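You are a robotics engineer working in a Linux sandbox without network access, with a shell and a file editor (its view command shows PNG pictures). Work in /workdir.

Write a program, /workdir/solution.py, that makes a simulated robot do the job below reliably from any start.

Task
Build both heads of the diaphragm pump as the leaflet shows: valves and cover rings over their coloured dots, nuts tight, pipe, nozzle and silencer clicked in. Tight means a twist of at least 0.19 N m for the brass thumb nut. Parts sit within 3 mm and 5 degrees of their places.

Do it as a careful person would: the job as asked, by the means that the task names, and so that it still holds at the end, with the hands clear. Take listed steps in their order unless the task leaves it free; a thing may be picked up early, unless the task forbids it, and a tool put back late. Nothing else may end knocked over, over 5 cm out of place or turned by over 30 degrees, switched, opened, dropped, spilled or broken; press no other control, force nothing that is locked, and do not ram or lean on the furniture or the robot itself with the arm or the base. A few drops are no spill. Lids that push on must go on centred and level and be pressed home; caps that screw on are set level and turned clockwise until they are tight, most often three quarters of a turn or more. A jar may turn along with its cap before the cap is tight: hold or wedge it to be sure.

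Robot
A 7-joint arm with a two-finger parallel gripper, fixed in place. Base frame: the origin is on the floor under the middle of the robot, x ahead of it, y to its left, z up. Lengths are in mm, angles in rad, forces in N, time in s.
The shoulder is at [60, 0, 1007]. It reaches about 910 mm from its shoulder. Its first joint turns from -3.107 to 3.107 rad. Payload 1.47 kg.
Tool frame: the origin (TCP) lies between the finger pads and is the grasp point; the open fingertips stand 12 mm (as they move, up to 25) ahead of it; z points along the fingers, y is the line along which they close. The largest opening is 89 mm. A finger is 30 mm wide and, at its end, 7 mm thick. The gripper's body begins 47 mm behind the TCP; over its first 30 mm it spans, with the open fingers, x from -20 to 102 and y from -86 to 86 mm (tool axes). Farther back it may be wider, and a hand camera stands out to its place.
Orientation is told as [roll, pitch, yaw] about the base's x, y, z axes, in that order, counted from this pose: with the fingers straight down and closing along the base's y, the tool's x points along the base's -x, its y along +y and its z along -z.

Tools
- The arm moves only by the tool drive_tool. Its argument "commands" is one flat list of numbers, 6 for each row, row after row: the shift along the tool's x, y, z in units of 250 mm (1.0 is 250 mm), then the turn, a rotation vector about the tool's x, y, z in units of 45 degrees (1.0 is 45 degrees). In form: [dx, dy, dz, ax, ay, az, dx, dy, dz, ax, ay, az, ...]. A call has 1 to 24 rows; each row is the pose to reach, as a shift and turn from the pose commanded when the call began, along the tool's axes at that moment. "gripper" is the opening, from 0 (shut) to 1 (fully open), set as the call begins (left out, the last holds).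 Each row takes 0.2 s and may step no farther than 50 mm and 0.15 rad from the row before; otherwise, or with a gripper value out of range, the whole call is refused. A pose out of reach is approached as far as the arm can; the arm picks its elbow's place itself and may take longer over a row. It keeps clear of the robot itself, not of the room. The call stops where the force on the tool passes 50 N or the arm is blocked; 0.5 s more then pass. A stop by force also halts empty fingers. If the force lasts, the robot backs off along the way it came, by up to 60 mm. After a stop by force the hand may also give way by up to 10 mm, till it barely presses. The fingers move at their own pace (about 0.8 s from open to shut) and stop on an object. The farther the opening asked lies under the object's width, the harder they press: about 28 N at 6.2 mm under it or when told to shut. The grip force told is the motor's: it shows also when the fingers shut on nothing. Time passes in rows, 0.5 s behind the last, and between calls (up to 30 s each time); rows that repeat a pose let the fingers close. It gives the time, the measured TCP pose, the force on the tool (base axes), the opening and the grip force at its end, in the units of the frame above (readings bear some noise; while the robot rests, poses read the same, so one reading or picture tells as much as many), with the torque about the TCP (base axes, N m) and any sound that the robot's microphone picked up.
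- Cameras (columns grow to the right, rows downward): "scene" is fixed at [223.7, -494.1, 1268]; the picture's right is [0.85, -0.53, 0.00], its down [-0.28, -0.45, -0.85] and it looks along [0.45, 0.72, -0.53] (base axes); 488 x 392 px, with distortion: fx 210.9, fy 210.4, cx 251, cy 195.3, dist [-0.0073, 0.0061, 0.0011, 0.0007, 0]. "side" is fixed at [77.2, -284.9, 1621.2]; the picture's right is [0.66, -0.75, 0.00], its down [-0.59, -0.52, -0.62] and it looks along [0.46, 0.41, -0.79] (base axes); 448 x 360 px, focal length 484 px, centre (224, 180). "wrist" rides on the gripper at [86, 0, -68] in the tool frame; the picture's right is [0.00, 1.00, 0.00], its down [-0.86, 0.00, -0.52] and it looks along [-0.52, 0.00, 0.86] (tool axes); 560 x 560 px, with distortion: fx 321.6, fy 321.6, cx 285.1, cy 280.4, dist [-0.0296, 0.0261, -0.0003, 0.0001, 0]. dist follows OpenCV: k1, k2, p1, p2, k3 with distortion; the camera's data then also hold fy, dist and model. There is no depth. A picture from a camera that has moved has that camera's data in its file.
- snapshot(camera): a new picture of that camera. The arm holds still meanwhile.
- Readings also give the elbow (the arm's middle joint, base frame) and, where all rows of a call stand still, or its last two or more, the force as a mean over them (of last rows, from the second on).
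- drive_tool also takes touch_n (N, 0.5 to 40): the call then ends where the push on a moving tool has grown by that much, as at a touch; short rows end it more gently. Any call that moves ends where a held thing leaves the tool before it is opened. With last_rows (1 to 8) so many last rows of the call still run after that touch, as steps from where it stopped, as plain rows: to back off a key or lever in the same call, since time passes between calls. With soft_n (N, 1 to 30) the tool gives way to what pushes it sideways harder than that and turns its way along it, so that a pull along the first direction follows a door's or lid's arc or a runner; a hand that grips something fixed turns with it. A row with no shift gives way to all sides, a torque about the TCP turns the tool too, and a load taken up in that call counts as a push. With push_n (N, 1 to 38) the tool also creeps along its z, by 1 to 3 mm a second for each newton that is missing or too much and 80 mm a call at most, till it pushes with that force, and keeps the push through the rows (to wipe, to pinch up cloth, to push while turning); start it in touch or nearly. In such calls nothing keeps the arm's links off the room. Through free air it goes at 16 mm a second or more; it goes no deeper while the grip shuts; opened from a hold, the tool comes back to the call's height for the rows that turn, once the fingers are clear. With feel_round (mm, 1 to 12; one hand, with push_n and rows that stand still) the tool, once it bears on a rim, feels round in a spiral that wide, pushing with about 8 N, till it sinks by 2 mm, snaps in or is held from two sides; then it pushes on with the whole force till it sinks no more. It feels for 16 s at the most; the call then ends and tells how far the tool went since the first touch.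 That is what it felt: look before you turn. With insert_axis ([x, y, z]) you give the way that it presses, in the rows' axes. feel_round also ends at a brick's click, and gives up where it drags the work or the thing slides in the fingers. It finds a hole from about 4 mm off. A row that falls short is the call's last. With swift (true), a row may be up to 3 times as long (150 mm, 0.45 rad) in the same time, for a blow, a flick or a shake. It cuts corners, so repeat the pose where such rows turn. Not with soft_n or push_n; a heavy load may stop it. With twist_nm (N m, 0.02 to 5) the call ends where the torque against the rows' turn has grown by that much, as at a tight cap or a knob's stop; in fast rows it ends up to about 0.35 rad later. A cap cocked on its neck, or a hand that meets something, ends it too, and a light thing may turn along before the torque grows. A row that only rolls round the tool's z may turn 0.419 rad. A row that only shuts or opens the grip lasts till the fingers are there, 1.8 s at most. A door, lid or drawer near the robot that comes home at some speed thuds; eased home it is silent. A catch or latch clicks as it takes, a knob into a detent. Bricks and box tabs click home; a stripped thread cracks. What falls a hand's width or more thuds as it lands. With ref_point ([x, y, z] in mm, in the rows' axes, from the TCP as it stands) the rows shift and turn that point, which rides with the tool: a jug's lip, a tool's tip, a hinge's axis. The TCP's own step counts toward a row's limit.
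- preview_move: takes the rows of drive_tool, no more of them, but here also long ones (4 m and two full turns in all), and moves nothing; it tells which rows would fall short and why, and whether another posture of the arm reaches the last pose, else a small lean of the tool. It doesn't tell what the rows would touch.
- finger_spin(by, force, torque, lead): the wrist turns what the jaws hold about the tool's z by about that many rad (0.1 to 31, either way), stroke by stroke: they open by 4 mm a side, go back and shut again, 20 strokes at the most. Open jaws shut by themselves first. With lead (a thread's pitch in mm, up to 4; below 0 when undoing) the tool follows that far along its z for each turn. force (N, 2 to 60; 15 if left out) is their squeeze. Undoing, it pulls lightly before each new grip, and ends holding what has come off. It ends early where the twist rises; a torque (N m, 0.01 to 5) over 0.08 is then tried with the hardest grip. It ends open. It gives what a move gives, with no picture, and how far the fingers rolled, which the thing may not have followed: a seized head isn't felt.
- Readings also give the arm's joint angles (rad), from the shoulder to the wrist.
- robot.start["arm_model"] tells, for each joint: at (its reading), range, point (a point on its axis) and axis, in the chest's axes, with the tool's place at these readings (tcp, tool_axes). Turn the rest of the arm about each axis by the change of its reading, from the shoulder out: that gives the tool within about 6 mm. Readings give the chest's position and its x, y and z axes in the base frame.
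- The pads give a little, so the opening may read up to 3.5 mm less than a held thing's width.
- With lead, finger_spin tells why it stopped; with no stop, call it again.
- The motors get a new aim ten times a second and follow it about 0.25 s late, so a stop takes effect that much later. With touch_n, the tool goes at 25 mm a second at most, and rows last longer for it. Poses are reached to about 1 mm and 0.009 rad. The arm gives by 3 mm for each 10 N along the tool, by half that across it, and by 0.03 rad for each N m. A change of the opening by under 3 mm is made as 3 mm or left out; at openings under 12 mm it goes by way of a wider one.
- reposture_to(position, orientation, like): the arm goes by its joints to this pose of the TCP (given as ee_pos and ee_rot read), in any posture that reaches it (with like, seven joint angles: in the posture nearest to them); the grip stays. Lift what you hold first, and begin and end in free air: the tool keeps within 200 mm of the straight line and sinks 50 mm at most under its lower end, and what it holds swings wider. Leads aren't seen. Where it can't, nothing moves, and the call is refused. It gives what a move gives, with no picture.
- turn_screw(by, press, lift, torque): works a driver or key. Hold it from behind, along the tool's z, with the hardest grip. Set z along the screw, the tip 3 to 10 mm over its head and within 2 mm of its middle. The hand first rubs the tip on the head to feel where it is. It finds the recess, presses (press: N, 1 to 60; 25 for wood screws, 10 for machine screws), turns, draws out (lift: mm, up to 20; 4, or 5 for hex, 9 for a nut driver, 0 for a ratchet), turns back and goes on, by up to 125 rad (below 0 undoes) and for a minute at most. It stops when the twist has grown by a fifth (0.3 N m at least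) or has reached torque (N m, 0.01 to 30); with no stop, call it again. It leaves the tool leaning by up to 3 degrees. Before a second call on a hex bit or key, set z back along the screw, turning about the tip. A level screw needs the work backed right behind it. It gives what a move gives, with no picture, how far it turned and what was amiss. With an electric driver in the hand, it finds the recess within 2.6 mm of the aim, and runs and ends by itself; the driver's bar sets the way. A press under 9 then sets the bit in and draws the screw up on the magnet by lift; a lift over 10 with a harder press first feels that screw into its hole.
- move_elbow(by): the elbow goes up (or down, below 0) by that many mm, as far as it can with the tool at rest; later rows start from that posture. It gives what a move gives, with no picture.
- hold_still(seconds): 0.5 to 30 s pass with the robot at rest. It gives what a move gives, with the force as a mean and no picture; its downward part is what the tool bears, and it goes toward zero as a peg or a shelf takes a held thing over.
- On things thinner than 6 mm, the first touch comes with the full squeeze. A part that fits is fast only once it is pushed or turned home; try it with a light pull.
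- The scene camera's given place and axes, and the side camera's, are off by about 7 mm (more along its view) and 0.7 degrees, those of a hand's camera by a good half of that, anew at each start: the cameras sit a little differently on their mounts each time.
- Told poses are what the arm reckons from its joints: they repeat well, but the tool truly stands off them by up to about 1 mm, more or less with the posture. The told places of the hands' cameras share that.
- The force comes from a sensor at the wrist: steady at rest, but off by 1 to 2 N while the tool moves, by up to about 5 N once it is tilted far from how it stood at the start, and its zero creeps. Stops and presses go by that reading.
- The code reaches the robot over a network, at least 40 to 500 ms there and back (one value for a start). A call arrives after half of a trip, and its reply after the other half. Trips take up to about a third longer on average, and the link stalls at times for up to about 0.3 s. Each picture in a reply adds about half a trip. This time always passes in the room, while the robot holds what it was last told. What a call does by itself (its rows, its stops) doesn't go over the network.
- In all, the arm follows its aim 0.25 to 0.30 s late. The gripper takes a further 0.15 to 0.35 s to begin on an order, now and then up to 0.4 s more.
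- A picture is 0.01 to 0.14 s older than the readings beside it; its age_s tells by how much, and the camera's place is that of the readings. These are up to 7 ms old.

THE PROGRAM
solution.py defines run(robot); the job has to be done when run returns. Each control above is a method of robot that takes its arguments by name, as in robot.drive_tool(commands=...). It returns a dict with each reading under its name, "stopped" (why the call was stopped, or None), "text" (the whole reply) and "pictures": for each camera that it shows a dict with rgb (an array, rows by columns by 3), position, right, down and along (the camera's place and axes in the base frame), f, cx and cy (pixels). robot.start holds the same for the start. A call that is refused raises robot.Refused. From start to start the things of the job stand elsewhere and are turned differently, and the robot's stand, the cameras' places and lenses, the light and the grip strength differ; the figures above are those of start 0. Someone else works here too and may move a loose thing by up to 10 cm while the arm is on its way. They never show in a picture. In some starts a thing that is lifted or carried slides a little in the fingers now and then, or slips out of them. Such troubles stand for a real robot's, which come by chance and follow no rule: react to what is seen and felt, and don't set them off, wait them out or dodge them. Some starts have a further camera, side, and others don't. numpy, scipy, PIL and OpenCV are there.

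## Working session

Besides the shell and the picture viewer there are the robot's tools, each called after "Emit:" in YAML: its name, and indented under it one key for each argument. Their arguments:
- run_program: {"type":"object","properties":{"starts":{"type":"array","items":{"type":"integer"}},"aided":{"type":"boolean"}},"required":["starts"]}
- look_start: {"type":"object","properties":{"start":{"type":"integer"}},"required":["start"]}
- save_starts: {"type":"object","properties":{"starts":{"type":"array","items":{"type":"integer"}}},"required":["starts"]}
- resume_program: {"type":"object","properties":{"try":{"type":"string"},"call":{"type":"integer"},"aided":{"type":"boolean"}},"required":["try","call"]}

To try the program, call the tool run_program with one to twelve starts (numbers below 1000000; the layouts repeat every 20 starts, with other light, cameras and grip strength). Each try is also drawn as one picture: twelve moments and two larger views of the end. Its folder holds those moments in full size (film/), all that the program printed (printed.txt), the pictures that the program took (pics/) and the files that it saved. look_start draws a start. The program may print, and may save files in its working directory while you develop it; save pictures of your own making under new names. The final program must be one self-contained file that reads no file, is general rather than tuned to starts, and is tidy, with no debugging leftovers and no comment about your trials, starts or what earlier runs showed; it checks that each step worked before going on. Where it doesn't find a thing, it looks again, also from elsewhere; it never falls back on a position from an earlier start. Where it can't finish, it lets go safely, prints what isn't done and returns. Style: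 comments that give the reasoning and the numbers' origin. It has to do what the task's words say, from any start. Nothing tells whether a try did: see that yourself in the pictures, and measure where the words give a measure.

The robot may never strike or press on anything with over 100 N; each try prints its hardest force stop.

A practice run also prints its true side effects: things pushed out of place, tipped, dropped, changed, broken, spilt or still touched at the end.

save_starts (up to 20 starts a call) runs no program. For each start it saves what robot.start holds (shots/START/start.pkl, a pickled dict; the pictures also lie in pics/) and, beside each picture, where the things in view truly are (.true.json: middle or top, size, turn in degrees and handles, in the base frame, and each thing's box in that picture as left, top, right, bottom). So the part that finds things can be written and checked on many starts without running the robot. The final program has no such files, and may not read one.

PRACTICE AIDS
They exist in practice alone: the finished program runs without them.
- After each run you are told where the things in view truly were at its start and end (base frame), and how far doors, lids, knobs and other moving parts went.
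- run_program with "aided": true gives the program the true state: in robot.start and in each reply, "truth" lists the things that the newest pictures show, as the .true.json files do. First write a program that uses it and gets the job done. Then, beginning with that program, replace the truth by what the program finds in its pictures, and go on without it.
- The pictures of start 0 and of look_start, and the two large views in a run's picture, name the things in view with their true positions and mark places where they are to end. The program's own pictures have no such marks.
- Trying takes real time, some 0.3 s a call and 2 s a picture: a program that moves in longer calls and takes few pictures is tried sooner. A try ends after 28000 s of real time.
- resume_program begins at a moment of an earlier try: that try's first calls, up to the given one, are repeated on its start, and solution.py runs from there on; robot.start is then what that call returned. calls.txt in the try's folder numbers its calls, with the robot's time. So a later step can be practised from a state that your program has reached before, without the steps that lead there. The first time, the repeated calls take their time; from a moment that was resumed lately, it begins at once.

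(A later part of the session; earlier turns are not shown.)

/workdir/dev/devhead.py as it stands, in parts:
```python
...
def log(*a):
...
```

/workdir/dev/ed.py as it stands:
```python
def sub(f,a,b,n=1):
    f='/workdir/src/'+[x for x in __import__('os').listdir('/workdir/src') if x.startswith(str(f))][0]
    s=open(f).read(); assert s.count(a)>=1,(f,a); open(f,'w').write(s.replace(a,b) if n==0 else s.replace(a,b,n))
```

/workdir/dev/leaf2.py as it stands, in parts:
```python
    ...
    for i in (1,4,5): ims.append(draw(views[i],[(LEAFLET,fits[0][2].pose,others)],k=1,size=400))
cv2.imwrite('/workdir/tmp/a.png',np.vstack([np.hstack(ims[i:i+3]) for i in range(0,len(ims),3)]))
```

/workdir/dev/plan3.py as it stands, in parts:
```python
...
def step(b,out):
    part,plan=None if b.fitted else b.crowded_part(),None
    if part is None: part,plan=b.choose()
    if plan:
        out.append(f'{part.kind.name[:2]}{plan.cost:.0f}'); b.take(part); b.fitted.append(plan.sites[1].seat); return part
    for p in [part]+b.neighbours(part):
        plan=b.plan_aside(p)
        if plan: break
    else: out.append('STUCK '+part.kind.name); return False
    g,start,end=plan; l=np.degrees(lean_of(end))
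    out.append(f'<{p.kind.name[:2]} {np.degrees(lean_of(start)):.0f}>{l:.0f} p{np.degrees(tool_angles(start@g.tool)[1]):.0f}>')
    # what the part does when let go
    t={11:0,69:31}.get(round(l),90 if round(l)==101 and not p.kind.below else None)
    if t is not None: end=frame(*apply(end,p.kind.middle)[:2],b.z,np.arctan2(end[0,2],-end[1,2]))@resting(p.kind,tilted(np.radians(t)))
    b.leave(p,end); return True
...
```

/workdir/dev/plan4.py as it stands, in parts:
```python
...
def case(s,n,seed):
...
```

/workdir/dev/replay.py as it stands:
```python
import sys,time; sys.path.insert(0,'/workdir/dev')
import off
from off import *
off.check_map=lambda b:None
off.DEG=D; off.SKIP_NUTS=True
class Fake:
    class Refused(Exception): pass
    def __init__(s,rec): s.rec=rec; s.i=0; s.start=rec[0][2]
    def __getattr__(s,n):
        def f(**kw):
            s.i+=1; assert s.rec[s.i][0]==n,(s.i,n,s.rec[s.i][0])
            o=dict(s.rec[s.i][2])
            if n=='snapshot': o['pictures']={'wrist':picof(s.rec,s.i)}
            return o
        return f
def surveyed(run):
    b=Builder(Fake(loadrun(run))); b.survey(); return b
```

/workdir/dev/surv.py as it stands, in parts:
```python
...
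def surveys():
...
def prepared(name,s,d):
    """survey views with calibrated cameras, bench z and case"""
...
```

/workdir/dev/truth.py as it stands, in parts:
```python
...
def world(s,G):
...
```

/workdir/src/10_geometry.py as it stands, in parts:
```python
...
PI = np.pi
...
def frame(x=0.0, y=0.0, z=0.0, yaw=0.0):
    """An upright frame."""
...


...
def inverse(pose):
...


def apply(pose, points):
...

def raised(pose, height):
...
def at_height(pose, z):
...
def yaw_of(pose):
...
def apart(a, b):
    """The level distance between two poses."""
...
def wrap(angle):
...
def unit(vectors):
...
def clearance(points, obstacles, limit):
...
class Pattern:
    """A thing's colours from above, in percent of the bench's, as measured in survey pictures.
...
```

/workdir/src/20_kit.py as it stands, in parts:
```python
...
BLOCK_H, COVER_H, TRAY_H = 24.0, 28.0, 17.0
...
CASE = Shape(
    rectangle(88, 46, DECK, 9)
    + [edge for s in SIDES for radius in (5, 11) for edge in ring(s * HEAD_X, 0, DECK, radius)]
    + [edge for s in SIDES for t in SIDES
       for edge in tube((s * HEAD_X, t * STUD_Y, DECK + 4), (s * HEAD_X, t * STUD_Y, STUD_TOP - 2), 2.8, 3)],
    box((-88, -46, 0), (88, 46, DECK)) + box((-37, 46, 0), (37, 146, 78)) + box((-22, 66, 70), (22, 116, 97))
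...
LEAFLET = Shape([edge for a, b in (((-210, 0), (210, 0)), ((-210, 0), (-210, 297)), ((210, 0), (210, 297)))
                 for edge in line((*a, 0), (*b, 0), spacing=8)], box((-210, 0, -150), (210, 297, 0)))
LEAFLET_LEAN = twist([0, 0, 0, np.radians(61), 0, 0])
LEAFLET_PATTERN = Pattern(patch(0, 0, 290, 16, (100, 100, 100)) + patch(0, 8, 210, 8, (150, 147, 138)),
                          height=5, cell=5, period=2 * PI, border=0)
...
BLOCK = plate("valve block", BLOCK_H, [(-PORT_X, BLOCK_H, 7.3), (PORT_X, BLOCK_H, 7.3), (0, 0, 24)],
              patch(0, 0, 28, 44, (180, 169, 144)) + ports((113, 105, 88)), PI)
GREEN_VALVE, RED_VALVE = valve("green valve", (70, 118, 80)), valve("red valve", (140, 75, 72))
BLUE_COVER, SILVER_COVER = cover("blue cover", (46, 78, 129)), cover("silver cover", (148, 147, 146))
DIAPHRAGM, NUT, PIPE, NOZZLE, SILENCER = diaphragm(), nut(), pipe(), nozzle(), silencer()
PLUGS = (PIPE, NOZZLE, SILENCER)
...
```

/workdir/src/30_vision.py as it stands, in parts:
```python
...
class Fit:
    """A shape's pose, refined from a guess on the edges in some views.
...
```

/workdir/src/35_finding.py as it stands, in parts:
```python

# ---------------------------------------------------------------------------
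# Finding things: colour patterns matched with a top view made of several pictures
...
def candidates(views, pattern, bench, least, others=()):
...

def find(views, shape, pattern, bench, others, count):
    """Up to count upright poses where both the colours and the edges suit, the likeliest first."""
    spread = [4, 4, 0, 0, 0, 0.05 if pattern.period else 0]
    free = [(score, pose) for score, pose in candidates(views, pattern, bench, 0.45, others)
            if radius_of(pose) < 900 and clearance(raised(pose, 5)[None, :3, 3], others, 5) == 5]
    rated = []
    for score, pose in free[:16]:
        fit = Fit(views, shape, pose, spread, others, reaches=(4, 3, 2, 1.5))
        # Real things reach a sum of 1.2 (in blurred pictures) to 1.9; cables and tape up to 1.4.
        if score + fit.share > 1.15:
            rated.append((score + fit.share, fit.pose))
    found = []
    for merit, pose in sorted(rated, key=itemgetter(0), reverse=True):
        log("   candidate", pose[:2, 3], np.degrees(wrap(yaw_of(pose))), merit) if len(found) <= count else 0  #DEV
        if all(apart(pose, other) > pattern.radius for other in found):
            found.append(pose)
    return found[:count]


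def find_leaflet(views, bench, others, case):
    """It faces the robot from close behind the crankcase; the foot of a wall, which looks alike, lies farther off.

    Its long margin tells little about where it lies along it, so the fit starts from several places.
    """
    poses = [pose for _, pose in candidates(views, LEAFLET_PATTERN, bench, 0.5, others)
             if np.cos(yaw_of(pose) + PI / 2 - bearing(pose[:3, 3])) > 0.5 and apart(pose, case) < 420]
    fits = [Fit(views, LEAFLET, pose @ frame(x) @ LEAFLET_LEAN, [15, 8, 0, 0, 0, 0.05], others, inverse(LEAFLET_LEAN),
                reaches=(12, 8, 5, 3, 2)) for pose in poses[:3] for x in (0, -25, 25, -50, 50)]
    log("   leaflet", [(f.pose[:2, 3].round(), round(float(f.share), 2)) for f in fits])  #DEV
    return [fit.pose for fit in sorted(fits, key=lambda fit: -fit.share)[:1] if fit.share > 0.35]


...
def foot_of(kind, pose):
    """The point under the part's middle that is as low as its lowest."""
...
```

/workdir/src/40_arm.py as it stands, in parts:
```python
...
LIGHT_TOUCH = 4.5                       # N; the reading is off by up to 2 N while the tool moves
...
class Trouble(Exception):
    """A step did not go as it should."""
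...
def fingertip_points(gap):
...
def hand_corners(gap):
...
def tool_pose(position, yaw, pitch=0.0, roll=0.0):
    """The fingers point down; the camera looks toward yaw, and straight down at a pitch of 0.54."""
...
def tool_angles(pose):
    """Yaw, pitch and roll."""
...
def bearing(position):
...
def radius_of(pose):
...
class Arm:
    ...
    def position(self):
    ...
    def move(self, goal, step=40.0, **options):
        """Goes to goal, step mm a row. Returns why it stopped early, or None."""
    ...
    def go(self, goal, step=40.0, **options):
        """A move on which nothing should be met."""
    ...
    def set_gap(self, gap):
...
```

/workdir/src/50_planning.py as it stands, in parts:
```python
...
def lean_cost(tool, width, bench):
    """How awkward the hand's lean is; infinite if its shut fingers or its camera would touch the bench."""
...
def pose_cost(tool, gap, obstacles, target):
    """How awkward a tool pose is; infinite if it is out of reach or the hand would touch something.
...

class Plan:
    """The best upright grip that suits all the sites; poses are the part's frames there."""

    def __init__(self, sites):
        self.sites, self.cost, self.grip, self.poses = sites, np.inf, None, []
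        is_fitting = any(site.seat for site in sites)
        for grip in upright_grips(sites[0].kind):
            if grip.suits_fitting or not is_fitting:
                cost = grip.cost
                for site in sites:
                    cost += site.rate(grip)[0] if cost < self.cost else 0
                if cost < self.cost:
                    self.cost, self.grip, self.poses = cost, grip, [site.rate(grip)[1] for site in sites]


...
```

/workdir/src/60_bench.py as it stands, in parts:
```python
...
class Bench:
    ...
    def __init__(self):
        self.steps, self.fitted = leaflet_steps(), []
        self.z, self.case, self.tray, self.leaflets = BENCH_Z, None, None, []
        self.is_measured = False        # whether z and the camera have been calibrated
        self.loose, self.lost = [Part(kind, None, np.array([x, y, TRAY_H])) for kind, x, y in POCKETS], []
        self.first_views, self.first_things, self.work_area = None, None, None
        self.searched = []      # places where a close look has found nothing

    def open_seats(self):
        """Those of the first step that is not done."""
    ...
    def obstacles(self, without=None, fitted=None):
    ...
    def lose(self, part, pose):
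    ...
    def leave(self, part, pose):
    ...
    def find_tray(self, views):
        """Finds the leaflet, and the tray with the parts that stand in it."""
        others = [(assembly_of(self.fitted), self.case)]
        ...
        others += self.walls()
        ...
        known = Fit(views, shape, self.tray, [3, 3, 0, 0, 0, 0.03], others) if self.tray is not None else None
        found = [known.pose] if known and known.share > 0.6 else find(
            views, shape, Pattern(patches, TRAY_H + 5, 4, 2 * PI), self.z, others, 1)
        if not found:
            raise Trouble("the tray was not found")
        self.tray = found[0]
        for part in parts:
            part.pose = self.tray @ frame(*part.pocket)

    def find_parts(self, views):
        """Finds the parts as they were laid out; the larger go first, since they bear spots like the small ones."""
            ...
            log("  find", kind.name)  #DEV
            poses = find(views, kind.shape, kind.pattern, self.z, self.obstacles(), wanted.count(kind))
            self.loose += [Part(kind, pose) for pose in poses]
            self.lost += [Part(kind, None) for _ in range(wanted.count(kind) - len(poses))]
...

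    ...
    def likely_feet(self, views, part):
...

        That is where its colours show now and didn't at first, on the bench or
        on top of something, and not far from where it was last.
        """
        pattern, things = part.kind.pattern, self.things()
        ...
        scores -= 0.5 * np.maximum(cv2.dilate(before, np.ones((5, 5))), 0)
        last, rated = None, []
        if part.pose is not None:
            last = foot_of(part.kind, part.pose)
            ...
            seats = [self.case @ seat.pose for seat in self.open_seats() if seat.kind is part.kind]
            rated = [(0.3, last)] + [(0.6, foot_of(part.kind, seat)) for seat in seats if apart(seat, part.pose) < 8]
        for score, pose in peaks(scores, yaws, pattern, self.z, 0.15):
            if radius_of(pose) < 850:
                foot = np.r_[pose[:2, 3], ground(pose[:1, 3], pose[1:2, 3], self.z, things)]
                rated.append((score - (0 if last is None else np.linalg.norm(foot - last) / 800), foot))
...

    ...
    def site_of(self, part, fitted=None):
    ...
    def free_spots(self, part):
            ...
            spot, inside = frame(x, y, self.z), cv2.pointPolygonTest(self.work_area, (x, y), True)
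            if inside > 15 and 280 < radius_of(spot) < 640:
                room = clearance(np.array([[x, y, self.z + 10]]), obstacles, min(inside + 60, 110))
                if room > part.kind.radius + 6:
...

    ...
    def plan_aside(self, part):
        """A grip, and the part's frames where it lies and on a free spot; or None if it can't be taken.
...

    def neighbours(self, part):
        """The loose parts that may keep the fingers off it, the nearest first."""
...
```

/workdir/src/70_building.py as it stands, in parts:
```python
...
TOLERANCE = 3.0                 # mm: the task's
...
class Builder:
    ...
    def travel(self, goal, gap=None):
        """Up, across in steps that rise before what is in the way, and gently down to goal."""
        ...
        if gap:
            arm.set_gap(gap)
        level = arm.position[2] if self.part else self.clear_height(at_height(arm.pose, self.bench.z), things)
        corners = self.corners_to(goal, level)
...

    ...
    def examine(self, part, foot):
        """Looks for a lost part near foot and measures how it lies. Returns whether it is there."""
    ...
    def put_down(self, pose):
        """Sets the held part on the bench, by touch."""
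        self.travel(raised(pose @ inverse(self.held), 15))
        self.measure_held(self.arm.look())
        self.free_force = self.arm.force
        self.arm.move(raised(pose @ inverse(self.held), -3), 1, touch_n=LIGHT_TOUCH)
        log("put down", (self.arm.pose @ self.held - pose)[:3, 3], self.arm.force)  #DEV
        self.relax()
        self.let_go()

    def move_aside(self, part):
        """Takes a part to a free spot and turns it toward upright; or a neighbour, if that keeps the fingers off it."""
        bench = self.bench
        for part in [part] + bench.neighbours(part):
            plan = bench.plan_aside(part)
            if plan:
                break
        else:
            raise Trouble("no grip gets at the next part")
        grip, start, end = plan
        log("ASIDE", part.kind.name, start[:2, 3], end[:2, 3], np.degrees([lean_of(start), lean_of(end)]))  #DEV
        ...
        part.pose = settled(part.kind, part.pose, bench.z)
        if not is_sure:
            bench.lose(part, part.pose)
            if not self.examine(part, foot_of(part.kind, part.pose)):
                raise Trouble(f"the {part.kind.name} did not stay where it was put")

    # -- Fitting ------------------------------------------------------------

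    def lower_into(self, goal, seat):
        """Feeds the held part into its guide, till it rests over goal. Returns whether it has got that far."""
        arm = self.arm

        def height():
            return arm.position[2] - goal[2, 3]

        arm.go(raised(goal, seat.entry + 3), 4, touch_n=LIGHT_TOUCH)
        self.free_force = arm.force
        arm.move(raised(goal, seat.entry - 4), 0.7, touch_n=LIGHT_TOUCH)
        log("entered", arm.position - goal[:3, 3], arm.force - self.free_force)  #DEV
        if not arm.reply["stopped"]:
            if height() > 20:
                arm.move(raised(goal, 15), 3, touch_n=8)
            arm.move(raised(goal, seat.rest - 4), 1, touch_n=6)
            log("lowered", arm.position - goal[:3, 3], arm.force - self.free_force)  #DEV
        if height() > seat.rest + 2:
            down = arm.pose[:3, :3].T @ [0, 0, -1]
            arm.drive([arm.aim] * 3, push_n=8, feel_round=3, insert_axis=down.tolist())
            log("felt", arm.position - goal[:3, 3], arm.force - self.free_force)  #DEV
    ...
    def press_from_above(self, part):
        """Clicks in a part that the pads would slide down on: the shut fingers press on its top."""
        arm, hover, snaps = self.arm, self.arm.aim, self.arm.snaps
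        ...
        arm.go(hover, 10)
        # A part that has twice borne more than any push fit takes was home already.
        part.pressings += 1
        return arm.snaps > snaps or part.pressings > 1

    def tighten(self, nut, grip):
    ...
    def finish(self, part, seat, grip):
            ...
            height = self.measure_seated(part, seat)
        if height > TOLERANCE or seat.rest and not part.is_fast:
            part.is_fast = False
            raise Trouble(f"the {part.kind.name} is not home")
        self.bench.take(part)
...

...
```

```bash
cd /workdir; grep -B9 -m1 TROUBLE runs/026_start171/log.txt | cut -c1-170; grep -m1 -A40 TROUBLE runs/026_start171/log.txt | grep "likely\|EXAM" | cut -c1-200; python3 - <<'EOF'
import sys; sys.path.insert(0,'dev')
from ed import sub
s=open('src/35_finding.py').read()
a=s.index('def find(views'); b=s.index('def find_leaflet',a)
s=s[:a]+'''def remoteness(pose, anchors):
    """A penalty for lying far from all the anchors.

    The kit lies within about 340 mm of the crankcase or the tray. Another job's
    things, some of which look like parts, begin about 480 mm from them.
    """
    return max(min(apart(pose, anchor) for anchor in anchors) - 320, 0) / 250


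def find(views, shape, pattern, bench, others, anchors):
    """Merits and upright poses where both the colours and the edges suit, the likeliest first."""
    spread = [4, 4, 0, 0, 0, 0.05 if pattern.period else 0]
    free = [(score - remoteness(pose, anchors), pose) for score, pose in candidates(views, pattern, bench, 0.45, others)
            if clearance(raised(pose, 5)[None, :3, 3], others, 5) == 5]
    rated = []
    for score, pose in sorted(free, key=itemgetter(0), reverse=True)[:16]:
        fit = Fit(views, shape, pose, spread, others, reaches=(4, 3, 2, 1.5))
        # Real things reach a sum of 1.2 (in blurred pictures) to 1.9.
        if score + fit.share > 1.05:
            rated.append((score + fit.share, fit.pose))
    found = []
    for merit, pose in sorted(rated, key=itemgetter(0), reverse=True):
        log("   candidate", pose[:2, 3], np.degrees(wrap(yaw_of(pose))), merit)  #DEV
        if all(apart(pose, other) > pattern.radius for _, other in found):
            found.append((merit, pose))
    return found


'''+s[b:]
open('src/35_finding.py','w').write(s)
sub(60,'''        found = [known.pose] if known and known.share > 0.6 else find(
            views, shape, Pattern(patches, TRAY_H + 5, 4, 2 * PI), self.z, others, 1)
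        if not found:
            raise Trouble("the tray was not found")
        self.tray = found[0]
''','''        found = [(known.share, known.pose)] if known and known.share > 0.6 else find(
            views, shape, Pattern(patches, TRAY_H + 5, 4, 2 * PI), self.z, others, [self.case])
        if not found:
            raise Trouble("the tray was not found")
        self.tray = found[0][1]
''')
sub(60,'''    def find_parts(self, views):''','''    def standing(self, views, kind):
        """Merits and poses of what looks like an upright part of that kind, and is not on the map."""
        return find(views, kind.shape, kind.pattern, self.z, self.obstacles(), (self.case, self.tray))

    def find_parts(self, views):''')
sub(60,'''            poses = find(views, kind.shape, kind.pattern, self.z, self.obstacles(), wanted.count(kind))
''','''            poses = [pose for _, pose in self.standing(views, kind)[:wanted.count(kind)]]
''')
sub(60,'''        That is where its colours show now and didn't at first, on the bench or
        on top of something, and not far from where it was last.
''','''        That is where it seems to stand, or where its colours show now and didn't
        at first, on the bench or on top of something, not far from where it was last.
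''')
sub(60,'''        last, rated = None, []
''','''        last = None
        rated = [(merit - 0.8, pose[:3, 3]) for merit, pose in self.standing(views, part.kind)]
''')
sub(60,'''            rated = [(0.3, last)] + [(0.6,''','''            rated += [(0.3, last)] + [(0.6,''')
sub(60,'''            if radius_of(pose) < 850:
''','''            if remoteness(pose, (self.case, self.tray)) < 0.5:
''')
sub(60,'''        self.searched = []      # places where a close look has found nothing
''','''        self.searched = []      # places where a close look has found nothing
        self.barred = []        # poses at which a part could not be put down
''')
sub(60,'''            if inside > 15 and 280 < radius_of(spot) < 640:
''','''            if inside > 15 and 280 < radius_of(spot) < 640 and all(apart(spot, other) > 90 for other in self.barred):
''')
sub(70,'''        self.travel(raised(pose @ inverse(self.held), 15))
        self.measure_held''','''        try:
            self.travel(raised(pose @ inverse(self.held), 15))
        except Trouble:
            self.bench.barred += [pose] if self.arm.holds else []
            raise
        self.measure_held''')
sub(70,'''        # A part that has twice borne more than any push fit takes was home already.
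        part.pressings += 1
        return arm.snaps > snaps or part.pressings > 1
''','''        part.pressings += 1
        return arm.snaps > snaps
''')
sub(70,'''        if height > TOLERANCE or seat.rest and not part.is_fast:
            part.is_fast = False
''','''        # A snap tells more surely than the picture, which may put a plug 3 mm too high.
        # A plug that has twice borne more than any push fit takes was home already.
        has_snapped = part.is_fast and part.kind in PLUGS
        is_firm = part.is_fast or part.pressings > 1 or not seat.rest
        if not (has_snapped or is_firm and height < TOLERANCE):
            part.is_fast = False
''')
sub(70,'''        """Clicks in a part that the pads would slide down on: the shut fingers press on its top."""''','''        """Presses on the part's top with shut fingers, where the pads would slide. Returns whether it snapped in."""''')
EOF
cat > dev/surv4.py <<'EOF'
import sys; sys.path.insert(0,'/workdir/dev')
from surv import *
KS={BLOCK:'block',BLUE_COVER:'blue',SILVER_COVER:'silver',GREEN_VALVE:'green',RED_VALVE:'red',NUT:'nut'}
for name,s,d in list(surveys())[int(sys.argv[1])::2]:
    if int(name[:3])<15: continue
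    r=prepared(name,s,d)
    if not r: continue
    b,views=r; merits=[]; off.log=lambda *a: merits.append(a[-1]) if 'candidate' in a[0] else 0
    try: b.find_tray(views)
    except Trouble as e: print(s,e); continue
    tm=merits[0]; b.find_parts(views); W=world(s,vars(off))
    bad=[(p.kind.name,p.pose[:2,3].round()) for p in b.loose if p.pocket is None and min(apart(p.pose,q) for n,q in W if n==KS[p.kind])>6]
    print(s%20,s,f'tray {tm:.2f}@{apart(b.tray,b.case):.0f}',b.leaflets[0][:2,3].round() if b.leaflets else 'NO LEAFLET',bad or '',[p.kind.name for p in b.lost] or '',flush=True)
EOF
(OMP_NUM_THREADS=1 python3 dev/surv4.py 0 > tmp/c0.txt 2>&1 &  OMP_NUM_THREADS=1 python3 dev/surv4.py 1 > tmp/c1.txt 2>&1; wait); cat tmp/c0.txt tmp/c1.txt | sort -n | tr '\n' ';'
```

```text
[407]    swing [ 619.38 -152.    891.19] [0.04 0.03 0.48] 67.7 [ 0.   -0.   -0.01  0.    0.01 -0.   -0.01] 594.3 
[408]    swing [ 660.38 -220.8   888.09] [ 0.28 -0.44  0.18] 67.7 [ 0.02  0.   -0.03 -0.    0.02  0.   -0.01] 596.0 
[409]    drive 6 {'touch_n': 6.0} [ 660.08 -220.3   794.19] [-0.02  0.06 -0.15] [-0.5 -0.2 -0.4] 67.7 [-0.03  1.44  1.2 ] 
[411]     offset [ 1.15  0.68  0.91 -1.04 -0.22 -1.87]
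[411] seen silver cover [ 0.62  0.22  0.   -0.   -0.    0.06] 0.858 365 grip [1.57 0.   0.  ] 68
[412]    drive 5 {'touch_n': 4.5} [ 661.08 -220.    777.79] [0.36 0.14 0.45] [-0.2  0.  -0.3] 67.7 [-0.03  1.44  1.2 ] 
[413]    drive 9 {'touch_n': 4.5} [ 660.98 -220.    767.79] [ 0.26  0.14 21.45] [-1.3  0.3  1.9] 68.0 [-0.04  1.44  1.2 ] stopped in row 5: TOUCH
[414]    drive 1 {'gripper': 0.7640449438202247} [ 661.08 -220.    767.79] [0.1 0.  0. ] [-1.3  0.2  1.9] 68.0 [-0.04  1.44  1.2 ] 
[415]    drive 7 {'touch_n': 8} [ 659.68 -220.3   794.29] [-0.42  0.06 -0.05] [-0.4 -0.2 -0.2] 67.7 [-0.04  1.44  1.2 ] 
[415] TROUBLE the fingers met something on their way to the silver cover
[444]    likely silver cover [(0.68, [720.0, -264.0, 720.0]), (0.3, [660.0, -220.0, 720.0]), (0.2, [720.0, -210.0, 720.0]), (0.14, [699.0, -96.0, 810.0]), (0.11, [648.0, -180.0, 720.0])]
Still running in the background as job /tmp/bash_jobs.1000/82032d41f8d5 (pid 8411).
```

```bash
cd /workdir; cat tmp/c0.txt tmp/c1.txt | sort -n | sed 's/tray //; s/\. */,/2g' | tr -s ' ' | tr '\n' ';'; echo; grep -B3 "TROUBLE" runs/026_start165/log.txt runs/020_start1[23][23]/log.txt | grep -B3 slipped | cut -d: -f2- | sed 's/.*log.txt-//' | cut -c1-150; grep -h EXAMINED runs/026_start165/log.txt | cut -c1-130
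```

```text
0 100 1.35@276 [756,151,] ;0 120 1.61@275 [752,159,] ;0 160 1.50@275 [750,149,] ;1 121 1.58@305 [ 617,-100,] ;1 141 1.32@304 [ 616,-101,] ;1 161 1.59@304 [ 617,-103,] ;1 41 1.65@304 [ 616,-100,] ;1 61 1.65@304 [ 614,-101,] ;2 102 1.23@246 [ 421,-397,] ;2 162 1.47@245 [ 694,-100,] ;3 103 1.63@291 [716,82,] ;3 123 1.60@291 [717,84,] ;3 163 1.45@291 [720,108,] ;4 124 1.54@254 [638,-4,] ;4 144 1.64@254 [639,-4,] ;4 164 1.63@255 [640,-4,] ;5 105 1.47@265 [752,157,] ;5 165 1.62@266 [751,158,] ;6 166 1.55@335 [768,-60,] ;6 66 1.49@335 [772,-66,] ;7 107 1.35@300 [737,79,] ;7 167 1.43@300 [740,73,] ;8 108 1.55@326 [699,40,] ;8 148 1.60@326 [698,39,] ;9 129 1.56@265 [599,147,] ;9 49 1.64@265 [597,145,] ;9 69 1.56@265 [598,145,] ;10 170 1.48@266 [720,-5,] ;11 111 1.48@280 [786,-48,] ;11 131 1.35@279 [785,-47,] ;11 151 1.60@281 [788,-47,] ;11 171 1.60@280 [788,-57,] ;12 132 1.50@240 [767,69,] ;12 72 1.61@241 [770,70,] ;13 133 1.64@204 [705,-10,] ;13 153 1.61@204 [706,-9,] ;13 73 1.56@205 [705,-10,] ;14 174 1.55@288 [710,-23,] ;15 175 1.57@263 [768,-52,] ;16 136 1.63@206 [822,-40,] ;16 56 1.63@205 [816,-42,] ;16 76 1.66@205 [818,-39,] ;18 58 1.66@255 [736,460,] ;18 78 1.64@255 [739,458,] ;19 119 1.55@232 [768,3,] ;
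[751]    swing [602.74 200.86 805.68] [-0.02  0.19 -0.1 ] 12.0 [-0.02  0.    0.02 -0.   -0.02  0.    0.01] 1666.8 
[752]    drive 3 {} [602.74 200.16 835.68] [-0.02 -0.51 -0.1 ] [2.4 0.3 0.1] 12.0 [ 0.02  1.75 -0.62] 
[753]    swing [594.34 189.16 835.88] [ 0.43 -0.3   0.1 ] 12.0 [-0.04  0.    0.04 -0.   -0.03 -0.    0.02] 1668.8 
[754] TROUBLE the part slipped out of the fingers
--
[1012]    swing [586.43 -67.25 837.09] [-0.27 -0.09  0.5 ] 12.0 [-0.03  0.    0.04  0.   -0.02 -0.    0.02] 2074.7 
[1013]    drive 3 {} [586.83 -67.55 881.79] [ 0.13 -0.39  0.2 ] [2.4 0.1 1. ] 12.0 [ 0.04  1.75 -0.3 ] 
[1014]    swing [584.03 -52.85 881.49] [-0.03 -0.01 -0.1 ] 12.0 [-0.    0.    0.01 -0.   -0.    0.    0.01] 2076.7 
[1015] TROUBLE the part slipped out of the fingers
--
[256] closed [-0.09 -0.08 -0.   -0.    0.    0.  ] 0.726
[257]    drive 3 {} [ 416.6  -132.25  752.82] [-0.7  -0.14  0.05] [ 0.4 -0.2 -2.4] 56.0 [ 0.01  2.58 -0.65] 
[258]    drive 3 {} [ 417.   -132.15  784.92] [-0.3  -0.04  0.09] [ 0.4 -0.2 -2.4] 56.0 [ 0.01  2.57 -0.66] 
[259] TROUBLE the part slipped out of the fingers
--
[674]     offset [-0.63  0.58  0.87  0.36 -0.94 -0.22]
[674] closed [ 0.1   0.27 -0.   -0.    0.   -0.  ] 0.732
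[675]    drive 3 {} [540.5  166.74 758.43] [ 0.05 -0.07  0.36] [ 1.3  0.1 -1.6] 24.4 [ 0.04  2.08 -1.22] 
[676] TROUBLE the part slipped out of the fingers
--
[450]    drive 3 {} [ 623.41 -212.52  751.39] [-0.14 -0.29 -1.22] [ 0.5  0.1 -4. ] 56.0 [-0.01  1.66 -0.16] 
[451]    drive 3 {} [ 623.11 -212.32  784.09] [-0.44 -0.09 -0.4 ] [ 0.7  0.  -3.8] 56.0 [-0.01  1.66 -0.16] 
[452]    swing [ 592.01 -186.01  784.69] [0.11 0.2  0.22] 56.0 [ 0.   -0.   -0.01  0.01  0.   -0.   -0.01] 735.5 
[453] TROUBLE the part slipped out of the fingers
[826] EXAMINED nozzle [670.   178.   720.15] [671.15 177.81 729.69] 98.964 0.827 870 5 True
[902] EXAMINED nozzle [ 600.13 -140.26  720.15] [ 597.65 -139.01  730.15] 90.0 0.819 884 5 True
[990] EXAMINED nozzle [ 600.53 -140.69  720.15] [ 600.69 -139.07  743.2 ] 0.0 0.823 811 5 True
[1084] EXAMINED nozzle [676.   -28.   720.15] [677.08 -27.29 730.15] 90.0 0.913 859 5 True
[1150] EXAMINED nozzle [ 599.94 -139.94  720.15] [ 597.89 -138.95  730.15] 90.0 0.819 884 5 True
[1240] EXAMINED nozzle [ 600.48 -140.3   720.15] [ 599.85 -139.56  743.2 ] 0.0 0.88 812 5 True
```

```bash
cd /workdir; python3 - <<'EOF'
import sys; sys.path.insert(0,'dev')
from ed import sub
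sub(35,'''    """It faces the robot from close behind the crankcase; the foot of a wall, which looks alike, lies farther off.
''','''    """It faces the robot from up to 300 mm behind the crankcase; other leaflets and the wall's foot lie farther off.
''')
sub(35,'''    return [fit.pose for fit in sorted(fits, key=lambda fit: -fit.share)[:1] if fit.share > 0.35]
''','''    fits.sort(key=lambda fit: max(apart(fit.pose, case) - 300, 0) / 150 - fit.share)
    return [fit.pose for fit in fits[:1] if fit.share > 0.35]
''')
EOF
cat > dev/leaf3.py <<'EOF'
import sys; sys.path.insert(0,'/workdir/dev')
from surv import *
S={s:(n,d) for n,s,d in surveys()}
for s in map(int,sys.argv[1:]):
    b,views=prepared(S[s][0],s,S[s][1]); off.log=lambda *a: print(s,str(a[1]).replace('array','').replace(' ','')[:330])
    print(find_leaflet(views,b.z,[(CASE,b.case)],b.case)[0][:2,3],b.case[:2,3])
EOF
python3 dev/leaf3.py 102 58 163 123
cat > dev/stuck.py <<'EOF'
import sys; sys.path.insert(0,'/workdir/dev')
from plan4 import *
ims=[]
for a in sys.argv[1:]:
    s,n,seed=map(int,a.split(',')); b,part,lie,room=case(s,n,seed)
    im=np.full((300,300,3),255,np.uint8); c=part.pose[:2,3]
    for shape,pose in sorted(b.obstacles(),key=lambda t:t[0] is not LEAFLET):
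        p=apply(pose,shape.skin); p=p[np.argsort(p[:,2])]
        for q in p:
            u=(int(150-(q[1]-c[1])),int(150-(q[0]-c[0]))); h=int(np.clip(220-(q[2]-720)*1.6,0,255))
            cv2.circle(im,u,2,(0,0,255) if shape is part.kind.shape and pose is part.pose else (h,h,h),-1)
    cv2.putText(im,f'{part.kind.name} {lie} r{radius_of(part.pose):.0f}',(2,12),0,0.45,(255,0,0),1); ims.append(im)
while len(ims)%4: ims.append(ims[0]*0)
cv2.imwrite('/workdir/tmp/a.png',np.vstack([np.hstack(ims[i:i+4]) for i in range(0,len(ims),4)]))
EOF
python3 dev/stuck.py 5,14,2010 13,13,2017 12,12,2021 4,3,2035 4,15,2039 17,7,3001 2,10,3003 17,15,3006 3,7,3007 11,5,3017 13,15,3020 18,3,3039
```

```text
102 [(([692.,-101.]),0.52),(([696.,-93.]),0.41),(([690.,-132.]),0.31),(([702.,-59.]),0.34),(([684.,-160.]),0.29),(([380.,-396.]),0.52),(([395.,-396.]),0.53),(([339.,-396.]),0.46),(([421.,-397.]),0.59),(([321.,-396.]),0.46)]
[ 692.04 -100.69] [487.66 -12.03]
58 [(([736.,460.]),0.81),(([730.,466.]),0.69),(([742.,454.]),0.78),(([703.,491.]),0.53),(([777.,422.]),0.53),(([538.,92.]),0.62),(([521.,108.]),0.61),(([557.,72.]),0.63),(([502.,127.]),0.59),(([572.,58.]),0.65)]
[736.05 459.87] [634.71 276.81]
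163 [(([718.,85.]),0.49),(([720.,108.]),0.5),(([720.,75.]),0.48),(([720.,135.]),0.48),(([721.,37.]),0.43),(([718.,225.]),0.36),(([717.,255.]),0.36),(([718.,212.]),0.46),(([717.,295.]),0.5),(([718.,182.]),0.49),(([815.,180.]),0.16),(([827.,202.]),0.19),(([804.,157.]),0.21),(([840.,222.]),0.16),(([785.,141.]),0.16)]
[720.2  107.69] [510.02  13.24]
123 [(([717.,84.]),0.66),(([716.,108.]),0.44),(([717.,76.]),0.54),(([716.,135.]),0.4),(([718.,34.]),0.35),(([812.,186.]),0.14),(([823.,204.]),0.17),(([805.,162.]),0.18),(([841.,227.]),0.14),(([787.,148.]),0.16),(([715.,225.]),0.39),(([714.,255.]),0.28),(([715.,212.]),0.34),(([715.,295.]),0.4),(([715.,182.]),0.4)]
[716.69  84.45] [509.27  14.32]
```

View /workdir/tmp/a.png

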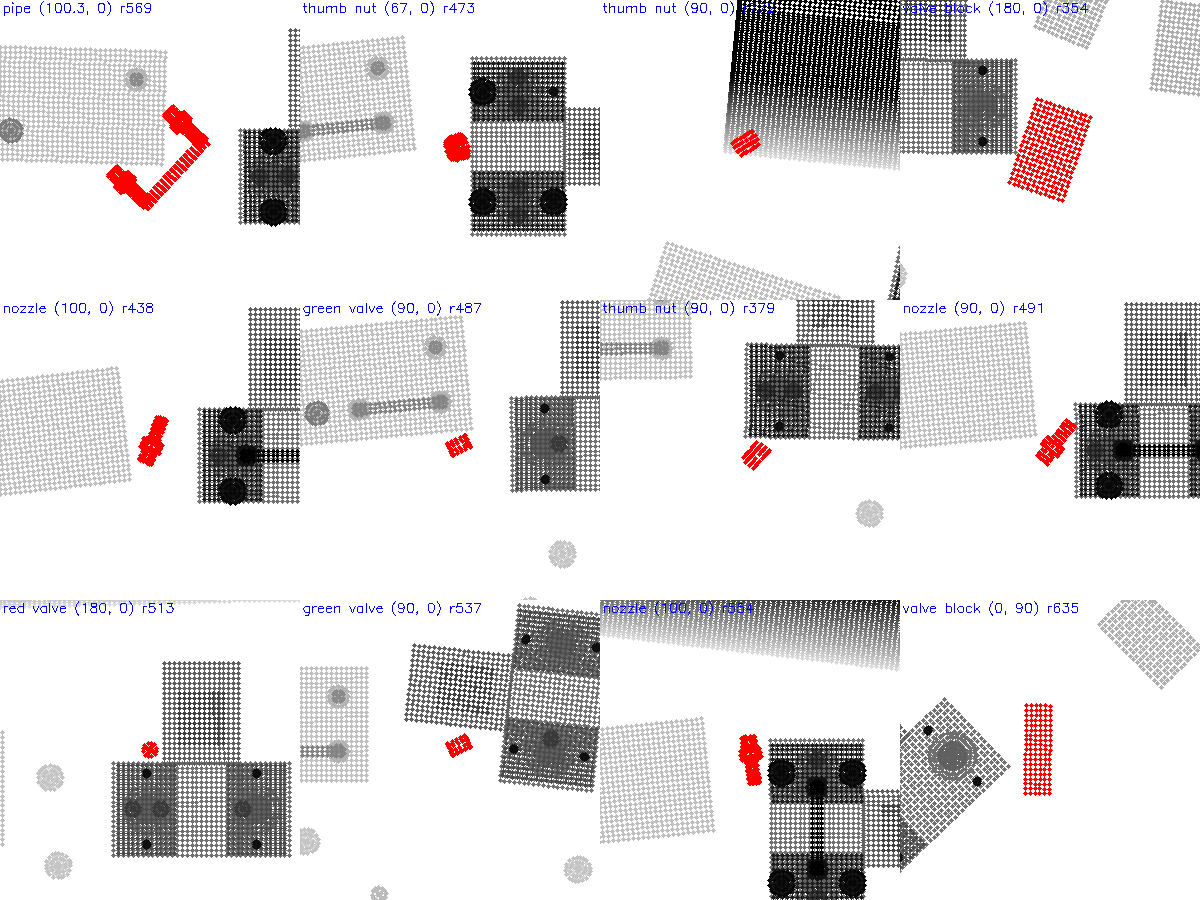

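```bash
cd /workdir; python3 - <<'EOF'
import sys; sys.path.insert(0,'dev')
from ed import sub
s=open('src/35_finding.py').read()
a=s.index('    poses = [pose for _, pose in candidates(views, LEAFLET_PATTERN'); b=s.index('# ------',a)
s=s[:a]+'''    guesses = [(score - max(apart(pose, case) - 300, 0) / 150, pose)
               for score, pose in candidates(views, LEAFLET_PATTERN, bench, 0.5, others)
               if np.cos(yaw_of(pose) + PI / 2 - bearing(pose[:3, 3])) > 0.5]
    rated = []
    for (score, pose), x in product(sorted(guesses, key=itemgetter(0), reverse=True)[:3], (0, -25, 25, -50, 50)):
        fit = Fit(views, LEAFLET, pose @ frame(x) @ LEAFLET_LEAN, [15, 8, 0, 0, 0, 0.05], others, inverse(LEAFLET_LEAN),
                  reaches=(12, 8, 5, 3, 2))
        rated.append((score + fit.share, fit.pose))
    log("   leaflet", [(pose[:2, 3].round(), round(float(merit), 2)) for merit, pose in rated])  #DEV
    # The leaflet reaches a sum of 1.15 to 1.65.
    return [pose for merit, pose in sorted(rated, key=itemgetter(0), reverse=True)[:1] if merit > 1]


'''+s[b:]
open('src/35_finding.py','w').write(s)
sub(50,'''class Plan:
    """The best upright''','''def pushing_poses(site, way):
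    """Tool poses in which the shut fingers stand just behind the part, to push it along the level vector way."""
    kind, foot = site.kind, foot_of(site.kind, site.pose)
    for yaw, pitch, roll in product(np.arange(8) * PI / 4, (0, -0.35, 0.35, -0.7, 0.7), (0, -0.25, 0.25)):
        tool = tool_pose((0, 0, 0), np.arctan2(way[1], way[0]) + yaw, pitch, roll)
        tips = apply(tool, fingertip_points(0))
        lowest = np.r_[tips[tips[:, 2] < tips[:, 2].min() + 4, :2].mean(axis=0), tips[:, 2].min()]
        for back in np.arange(5, kind.radius + 40, 2):
            shift = foot + (0, 0, 2.5) - lowest - back * way
            if clearance(tips + shift, [(kind.shape, site.pose)], 2.5) == 2.5:
                if clearance(tips + shift, site.neighbours, 1) == 1:
                    yield frame(*shift) @ tool
                break


class Plan:
    """The best upright''')
sub(60,'''    def neighbours(self, part):''','''    def plan_push(self, part):
        """The tool's poses before and after a push that slides the part toward the open, or None."""
        site = self.site_of(part)
        skin, least, best = apply(part.pose, part.kind.shape.skin), np.inf, None
        room = clearance(skin, site.obstacles, 50)
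        for angle, length in product(np.arange(16) * PI / 8, (60, 35, 20)):
            way = np.array([np.cos(angle), np.sin(angle), 0])
            rooms = [clearance(skin + way * along, site.obstacles, 50) for along in np.arange(5, length + 1, 5)]
            is_on_bench = cv2.pointPolygonTest(self.work_area, tuple(site.target[:2] + length * way[:2]), True) > -10
            if is_on_bench and min(rooms) > min(room, 1) - 1.5:
                for start in pushing_poses(site, way):
                    cost = -0.2 * rooms[-1] - 0.03 * length + lean_cost(start, 0, self.z)
                    for along in np.linspace(length, 0, 4):
                        if cost < least:
                            obstacles = site.obstacles if along else self.obstacles()
                            cost += pose_cost(frame(*way * along) @ start, 0, obstacles, site.target) / 4
                    if cost < least:
                        least, best = cost, (start, frame(*way * length) @ start)
        return best

    def neighbours(self, part):''')
sub(70,'''        """Takes a part to a free spot and turns it toward upright; or a neighbour, if that keeps the fingers off it."""
        bench = self.bench
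        for part in [part] + bench.neighbours(part):
            plan = bench.plan_aside(part)
            if plan:
                break
        else:
            raise Trouble("no grip gets at the next part")
''','''        """Takes a part to a free spot and turns it toward upright; or a neighbour, if that keeps the fingers off it."""
        bench, wanted = self.bench, part
        for part in [wanted] + bench.neighbours(wanted):
            plan = bench.plan_aside(part)
            if plan:
                break
        else:
            return self.push_out(wanted)
''')
sub(70,'''        if not is_sure:
            bench.lose(part, part.pose)
            if not self.examine(part, foot_of(part.kind, part.pose)):
                raise Trouble(f"the {part.kind.name} did not stay where it was put")
''','''        if not is_sure:
            self.find_again(part, part.pose)

    def push_out(self, part):
        """Slides a part that no grip gets at away from what it lies against."""
        arm, push = self.arm, self.bench.plan_push(part)
        if not push:
            raise Trouble(f"the fingers can't get at the {part.kind.name}")
        start, end = push
        log("PUSH", part.kind.name, start[:3, 3], end[:3, 3], np.degrees(tool_angles(start)))  #DEV
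        self.travel(raised(start, 2 * part.kind.radius), 0)
        pose = part.pose
        self.bench.lose(part, pose)
        arm.move(start, 4, touch_n=LIGHT_TOUCH)
        if arm.position[2] < start[2, 3] + 3:
            arm.move(at_height(end, arm.position[2]), 3, touch_n=8)
        pushed = frame(*(arm.position - start[:3, 3])[:2])
        arm.go(raised(frame(*3 * unit(start[:3, 3] - end[:3, 3])) @ arm.aim, 10), 5)
        self.find_again(part, pushed @ pose)

    def find_again(self, part, pose):
        """Measures a part that has been left at about that pose."""
        self.bench.lose(part, pose)
        if not self.examine(part, foot_of(part.kind, pose)):
            raise Trouble(f"the {part.kind.name} did not stay where it was put")
''')
sub(70,'''        if gap:
            arm.set_gap(gap)''','''        if gap is not None:
            arm.set_gap(gap)''')
s=open('dev/plan3.py').read()
s=s.replace("""    else: out.append('STUCK '+part.kind.name); return False
""","""    else:
        t0=time.time(); push=b.plan_push(part)
        if not push: out.append('STUCK '+part.kind.name); return False
        d=(push[1]-push[0])[:2,3]; out.append(f'PUSH{np.linalg.norm(d):.0f} {np.degrees(tool_angles(push[0])[1:]).round()} {time.time()-t0:.0f}s')
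        b.leave(part,frame(*(d-3*unit(d)))@part.pose); return True
""")
open('dev/plan3.py','w').write(s)
EOF
cat > dev/stuck2.py <<'EOF'
import sys; sys.path.insert(0,'/workdir/dev')
from plan4 import *
for a in sys.argv[1:]:
    s,n,seed=map(int,a.split(',')); b,part,lie,room=case(s,n,seed); out=[]
    while len(out)<6 and step(b,out) is True: pass
    print(a,part.kind.name,lie,' '.join(out),flush=True)
EOF
(OMP_NUM_THREADS=1 timeout 500 python3 dev/stuck2.py 5,14,2010 13,13,2017 12,12,2021 4,3,2035 4,15,2039 17,7,3001 > tmp/c0.txt 2>&1 &  OMP_NUM_THREADS=1 timeout 500 python3 dev/stuck2.py 2,10,3003 17,15,3006 3,7,3007 11,5,3017 13,15,3020 18,3,3039 2,10,3034 > tmp/c1.txt 2>&1; wait); cat tmp/c0.txt tmp/c1.txt | cut -c1-200; python3 dev/leaf3.py 102 58 163 100 69 161 | cut -c1-60
```

```text
5,14,2010 pipe (100.3, 0) <no 0>0 p0> STUCK pipe
13,13,2017 thumb nut (67, 0) STUCK thumb nut
12,12,2021 thumb nut (90, 0) STUCK thumb nut
4,3,2035 valve block (180, 0) PUSH60 [-20.   0.] 12s <va 180>180 p-2> <va 180>90 p-37> <va 90>90 p-12> <va 90>0 p-47> va1
4,15,2039 nozzle (100, 0) PUSH60 [-20. -14.] 10s <no 100>100 p3> <no 100>0 p61> no7
17,7,3001 green valve (90, 0) <pi 0>0 p-0> PUSH35 [-20.  14.] 10s PUSH60 [40.  0.] 8s <gr 90>90 p-1> <gr 90>11 p51> gr3
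2,10,3003 thumb nut (90, 0) PUSH20 [-40.   0.] 16s STUCK thumb nut
17,15,3006 nozzle (90, 0) STUCK nozzle
3,7,3007 red valve (180, 0) STUCK red valve
11,5,3017 green valve (90, 0) STUCK green valve
13,15,3020 nozzle (100, 0) PUSH20 [-20.   0.] 17s STUCK nozzle
18,3,3039 valve block (0, 90) PUSH60 [-20. -14.] 16s <va 90>90 p-25> <va 90>90 p-4> <va 90>0 p-47> va1
2,10,3034 thumb nut (180, 0) STUCK thumb nut
102 [(([692.,-101.]),1.3),(([696.,-93.]),1.2),(([690.,-132.]
[ 692.04 -100.69] [487.66 -12.03]
58 [(([736.,460.]),1.66),(([730.,466.]),1.55),(([742.,454.])
[736.05 459.87] [634.71 276.81]
163 [(([718.,85.]),1.19),(([720.,108.]),1.2),(([720.,75.]),1
[720.2  107.69] [510.02  13.24]
100 [(([755.,152.]),1.18),(([755.,157.]),1.23),(([756.,151.]
[755.7  151.05] [528.99 111.92]
69 [(([597.,177.]),0.93),(([595.,196.]),0.92),(([598.,145.])
[597.89 144.6 ] [500.33  63.02]
161 [(([617.,-103.]),1.45),(([622.,-71.]),1.13),(([617.,-103
[ 616.91 -102.63] [ 470.27 -108.96]
```

```bash
cd /workdir; python3 - <<'EOF'
import sys; sys.path.insert(0,'dev')
from ed import sub
s=open('src/50_planning.py').read()
a=s.index('def pushing_poses'); b=s.index('class Plan:',a)
s=s[:a]+'''def pushing_poses(site, way):
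    """Costs and tool poses in which the shut fingers stand just behind the part, to push it along the level way."""
    kind, foot = site.kind, foot_of(site.kind, site.pose)
    part = [(kind.shape, site.pose)]
    for yaw, pitch, roll in product(np.arange(12) * PI / 6, np.arange(-3, 4) * 0.33, np.arange(-2, 3) * 0.33):
        tool = tool_pose((0, 0, 0), np.arctan2(way[1], way[0]) + yaw, pitch, roll)
        tips = apply(tool, fingertip_points(0))
        lowest = np.r_[tips[tips[:, 2] < tips[:, 2].min() + 4, :2].mean(axis=0), tips[:, 2].min()]
        shift = foot + (0, 0, 2.5) - lowest
        while clearance(tips + shift, part, 2.5) < 2.5:
            shift -= 2 * way
        tool = frame(*shift) @ tool
        if apply(tool, hand_corners(0))[:, 2].min() > foot[2] + 2 and clearance(tips + shift, site.neighbours, 1) == 1:
            cost = 2 * np.arccos(min(-tool[2, 2], 1)) ** 4 + pose_cost(tool, 0, site.obstacles + part, site.target)
            if cost < np.inf:
                yield cost, tool


'''+s[b:]
open('src/50_planning.py','w').write(s)
s=open('src/60_bench.py').read()
a=s.index('    def plan_push'); b=s.index('    def neighbours',a)
s=s[:a]+'''    def plan_push(self, part):
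        """The tool's poses before and after a push that slides the part toward the open, or None."""
        site, skin = self.site_of(part), apply(part.pose, part.kind.shape.skin)
        least, best, first_room = np.inf, None, clearance(skin, site.obstacles, 1)
        for angle in np.arange(16) * PI / 8:
            way = np.array([np.cos(angle), np.sin(angle), 0])
            for cost, start in pushing_poses(site, way):
                for length in range(10, 71, 10):
                    room, end = clearance(skin + length * way, site.obstacles, 50), frame(*length * way) @ start
                    inside = cv2.pointPolygonTest(self.work_area, tuple(site.target[:2] + length * way[:2]), True)
                    if room < first_room - 1.5 or inside < -10 or pose_cost(end, 0, site.obstacles, site.target) > 20:
                        break
                    if cost - 0.3 * room - 0.05 * length < least:
                        least, best = cost - 0.3 * room - 0.05 * length, (start, end)
        return best

'''+s[b:]
open('src/60_bench.py','w').write(s)
EOF
(OMP_NUM_THREADS=1 timeout 570 python3 dev/stuck2.py 5,14,2010 13,13,2017 17,15,3006 2,10,3034 12,12,2021  > tmp/c0.txt 2>&1 &  OMP_NUM_THREADS=1 timeout 570 python3 dev/stuck2.py 2,10,3003  3,7,3007 11,5,3017 13,15,3020 17,7,3001  > tmp/c1.txt 2>&1; wait); cat tmp/c0.txt tmp/c1.txt | cut -c1-200
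```

```text
5,14,2010 pipe (100.3, 0) <no 0>0 p0> PUSH10 [0. 0.] 19s <pi 100>100 p-19> <pi 100>0 p61> pi0
13,13,2017 thumb nut (67, 0) STUCK thumb nut
17,15,3006 nozzle (90, 0) PUSH10 [-38.  19.] 22s STUCK nozzle
2,10,3034 thumb nut (180, 0) PUSH10 [-19.  19.] 29s STUCK thumb nut
12,12,2021 thumb nut (90, 0) STUCK thumb nut
2,10,3003 thumb nut (90, 0) PUSH20 [-19.  38.] 35s PUSH10 [-38.   0.] 30s STUCK thumb nut
3,7,3007 red valve (180, 0) STUCK red valve
11,5,3017 green valve (90, 0) PUSH10 [19.  0.] 28s PUSH10 [ 0. 38.] 26s STUCK green valve
13,15,3020 nozzle (100, 0) PUSH10 [38. 19.] 39s PUSH10 [-19.  19.] 34s PUSH10 [-19.  19.] 31s PUSH10 [-19.  19.] 34s STUCK nozzle
17,7,3001 green valve (90, 0) <pi 0>0 p-0> PUSH60 [-19.  19.] 32s <gr 90>90 p-1> <gr 90>11 p51> gr3
```

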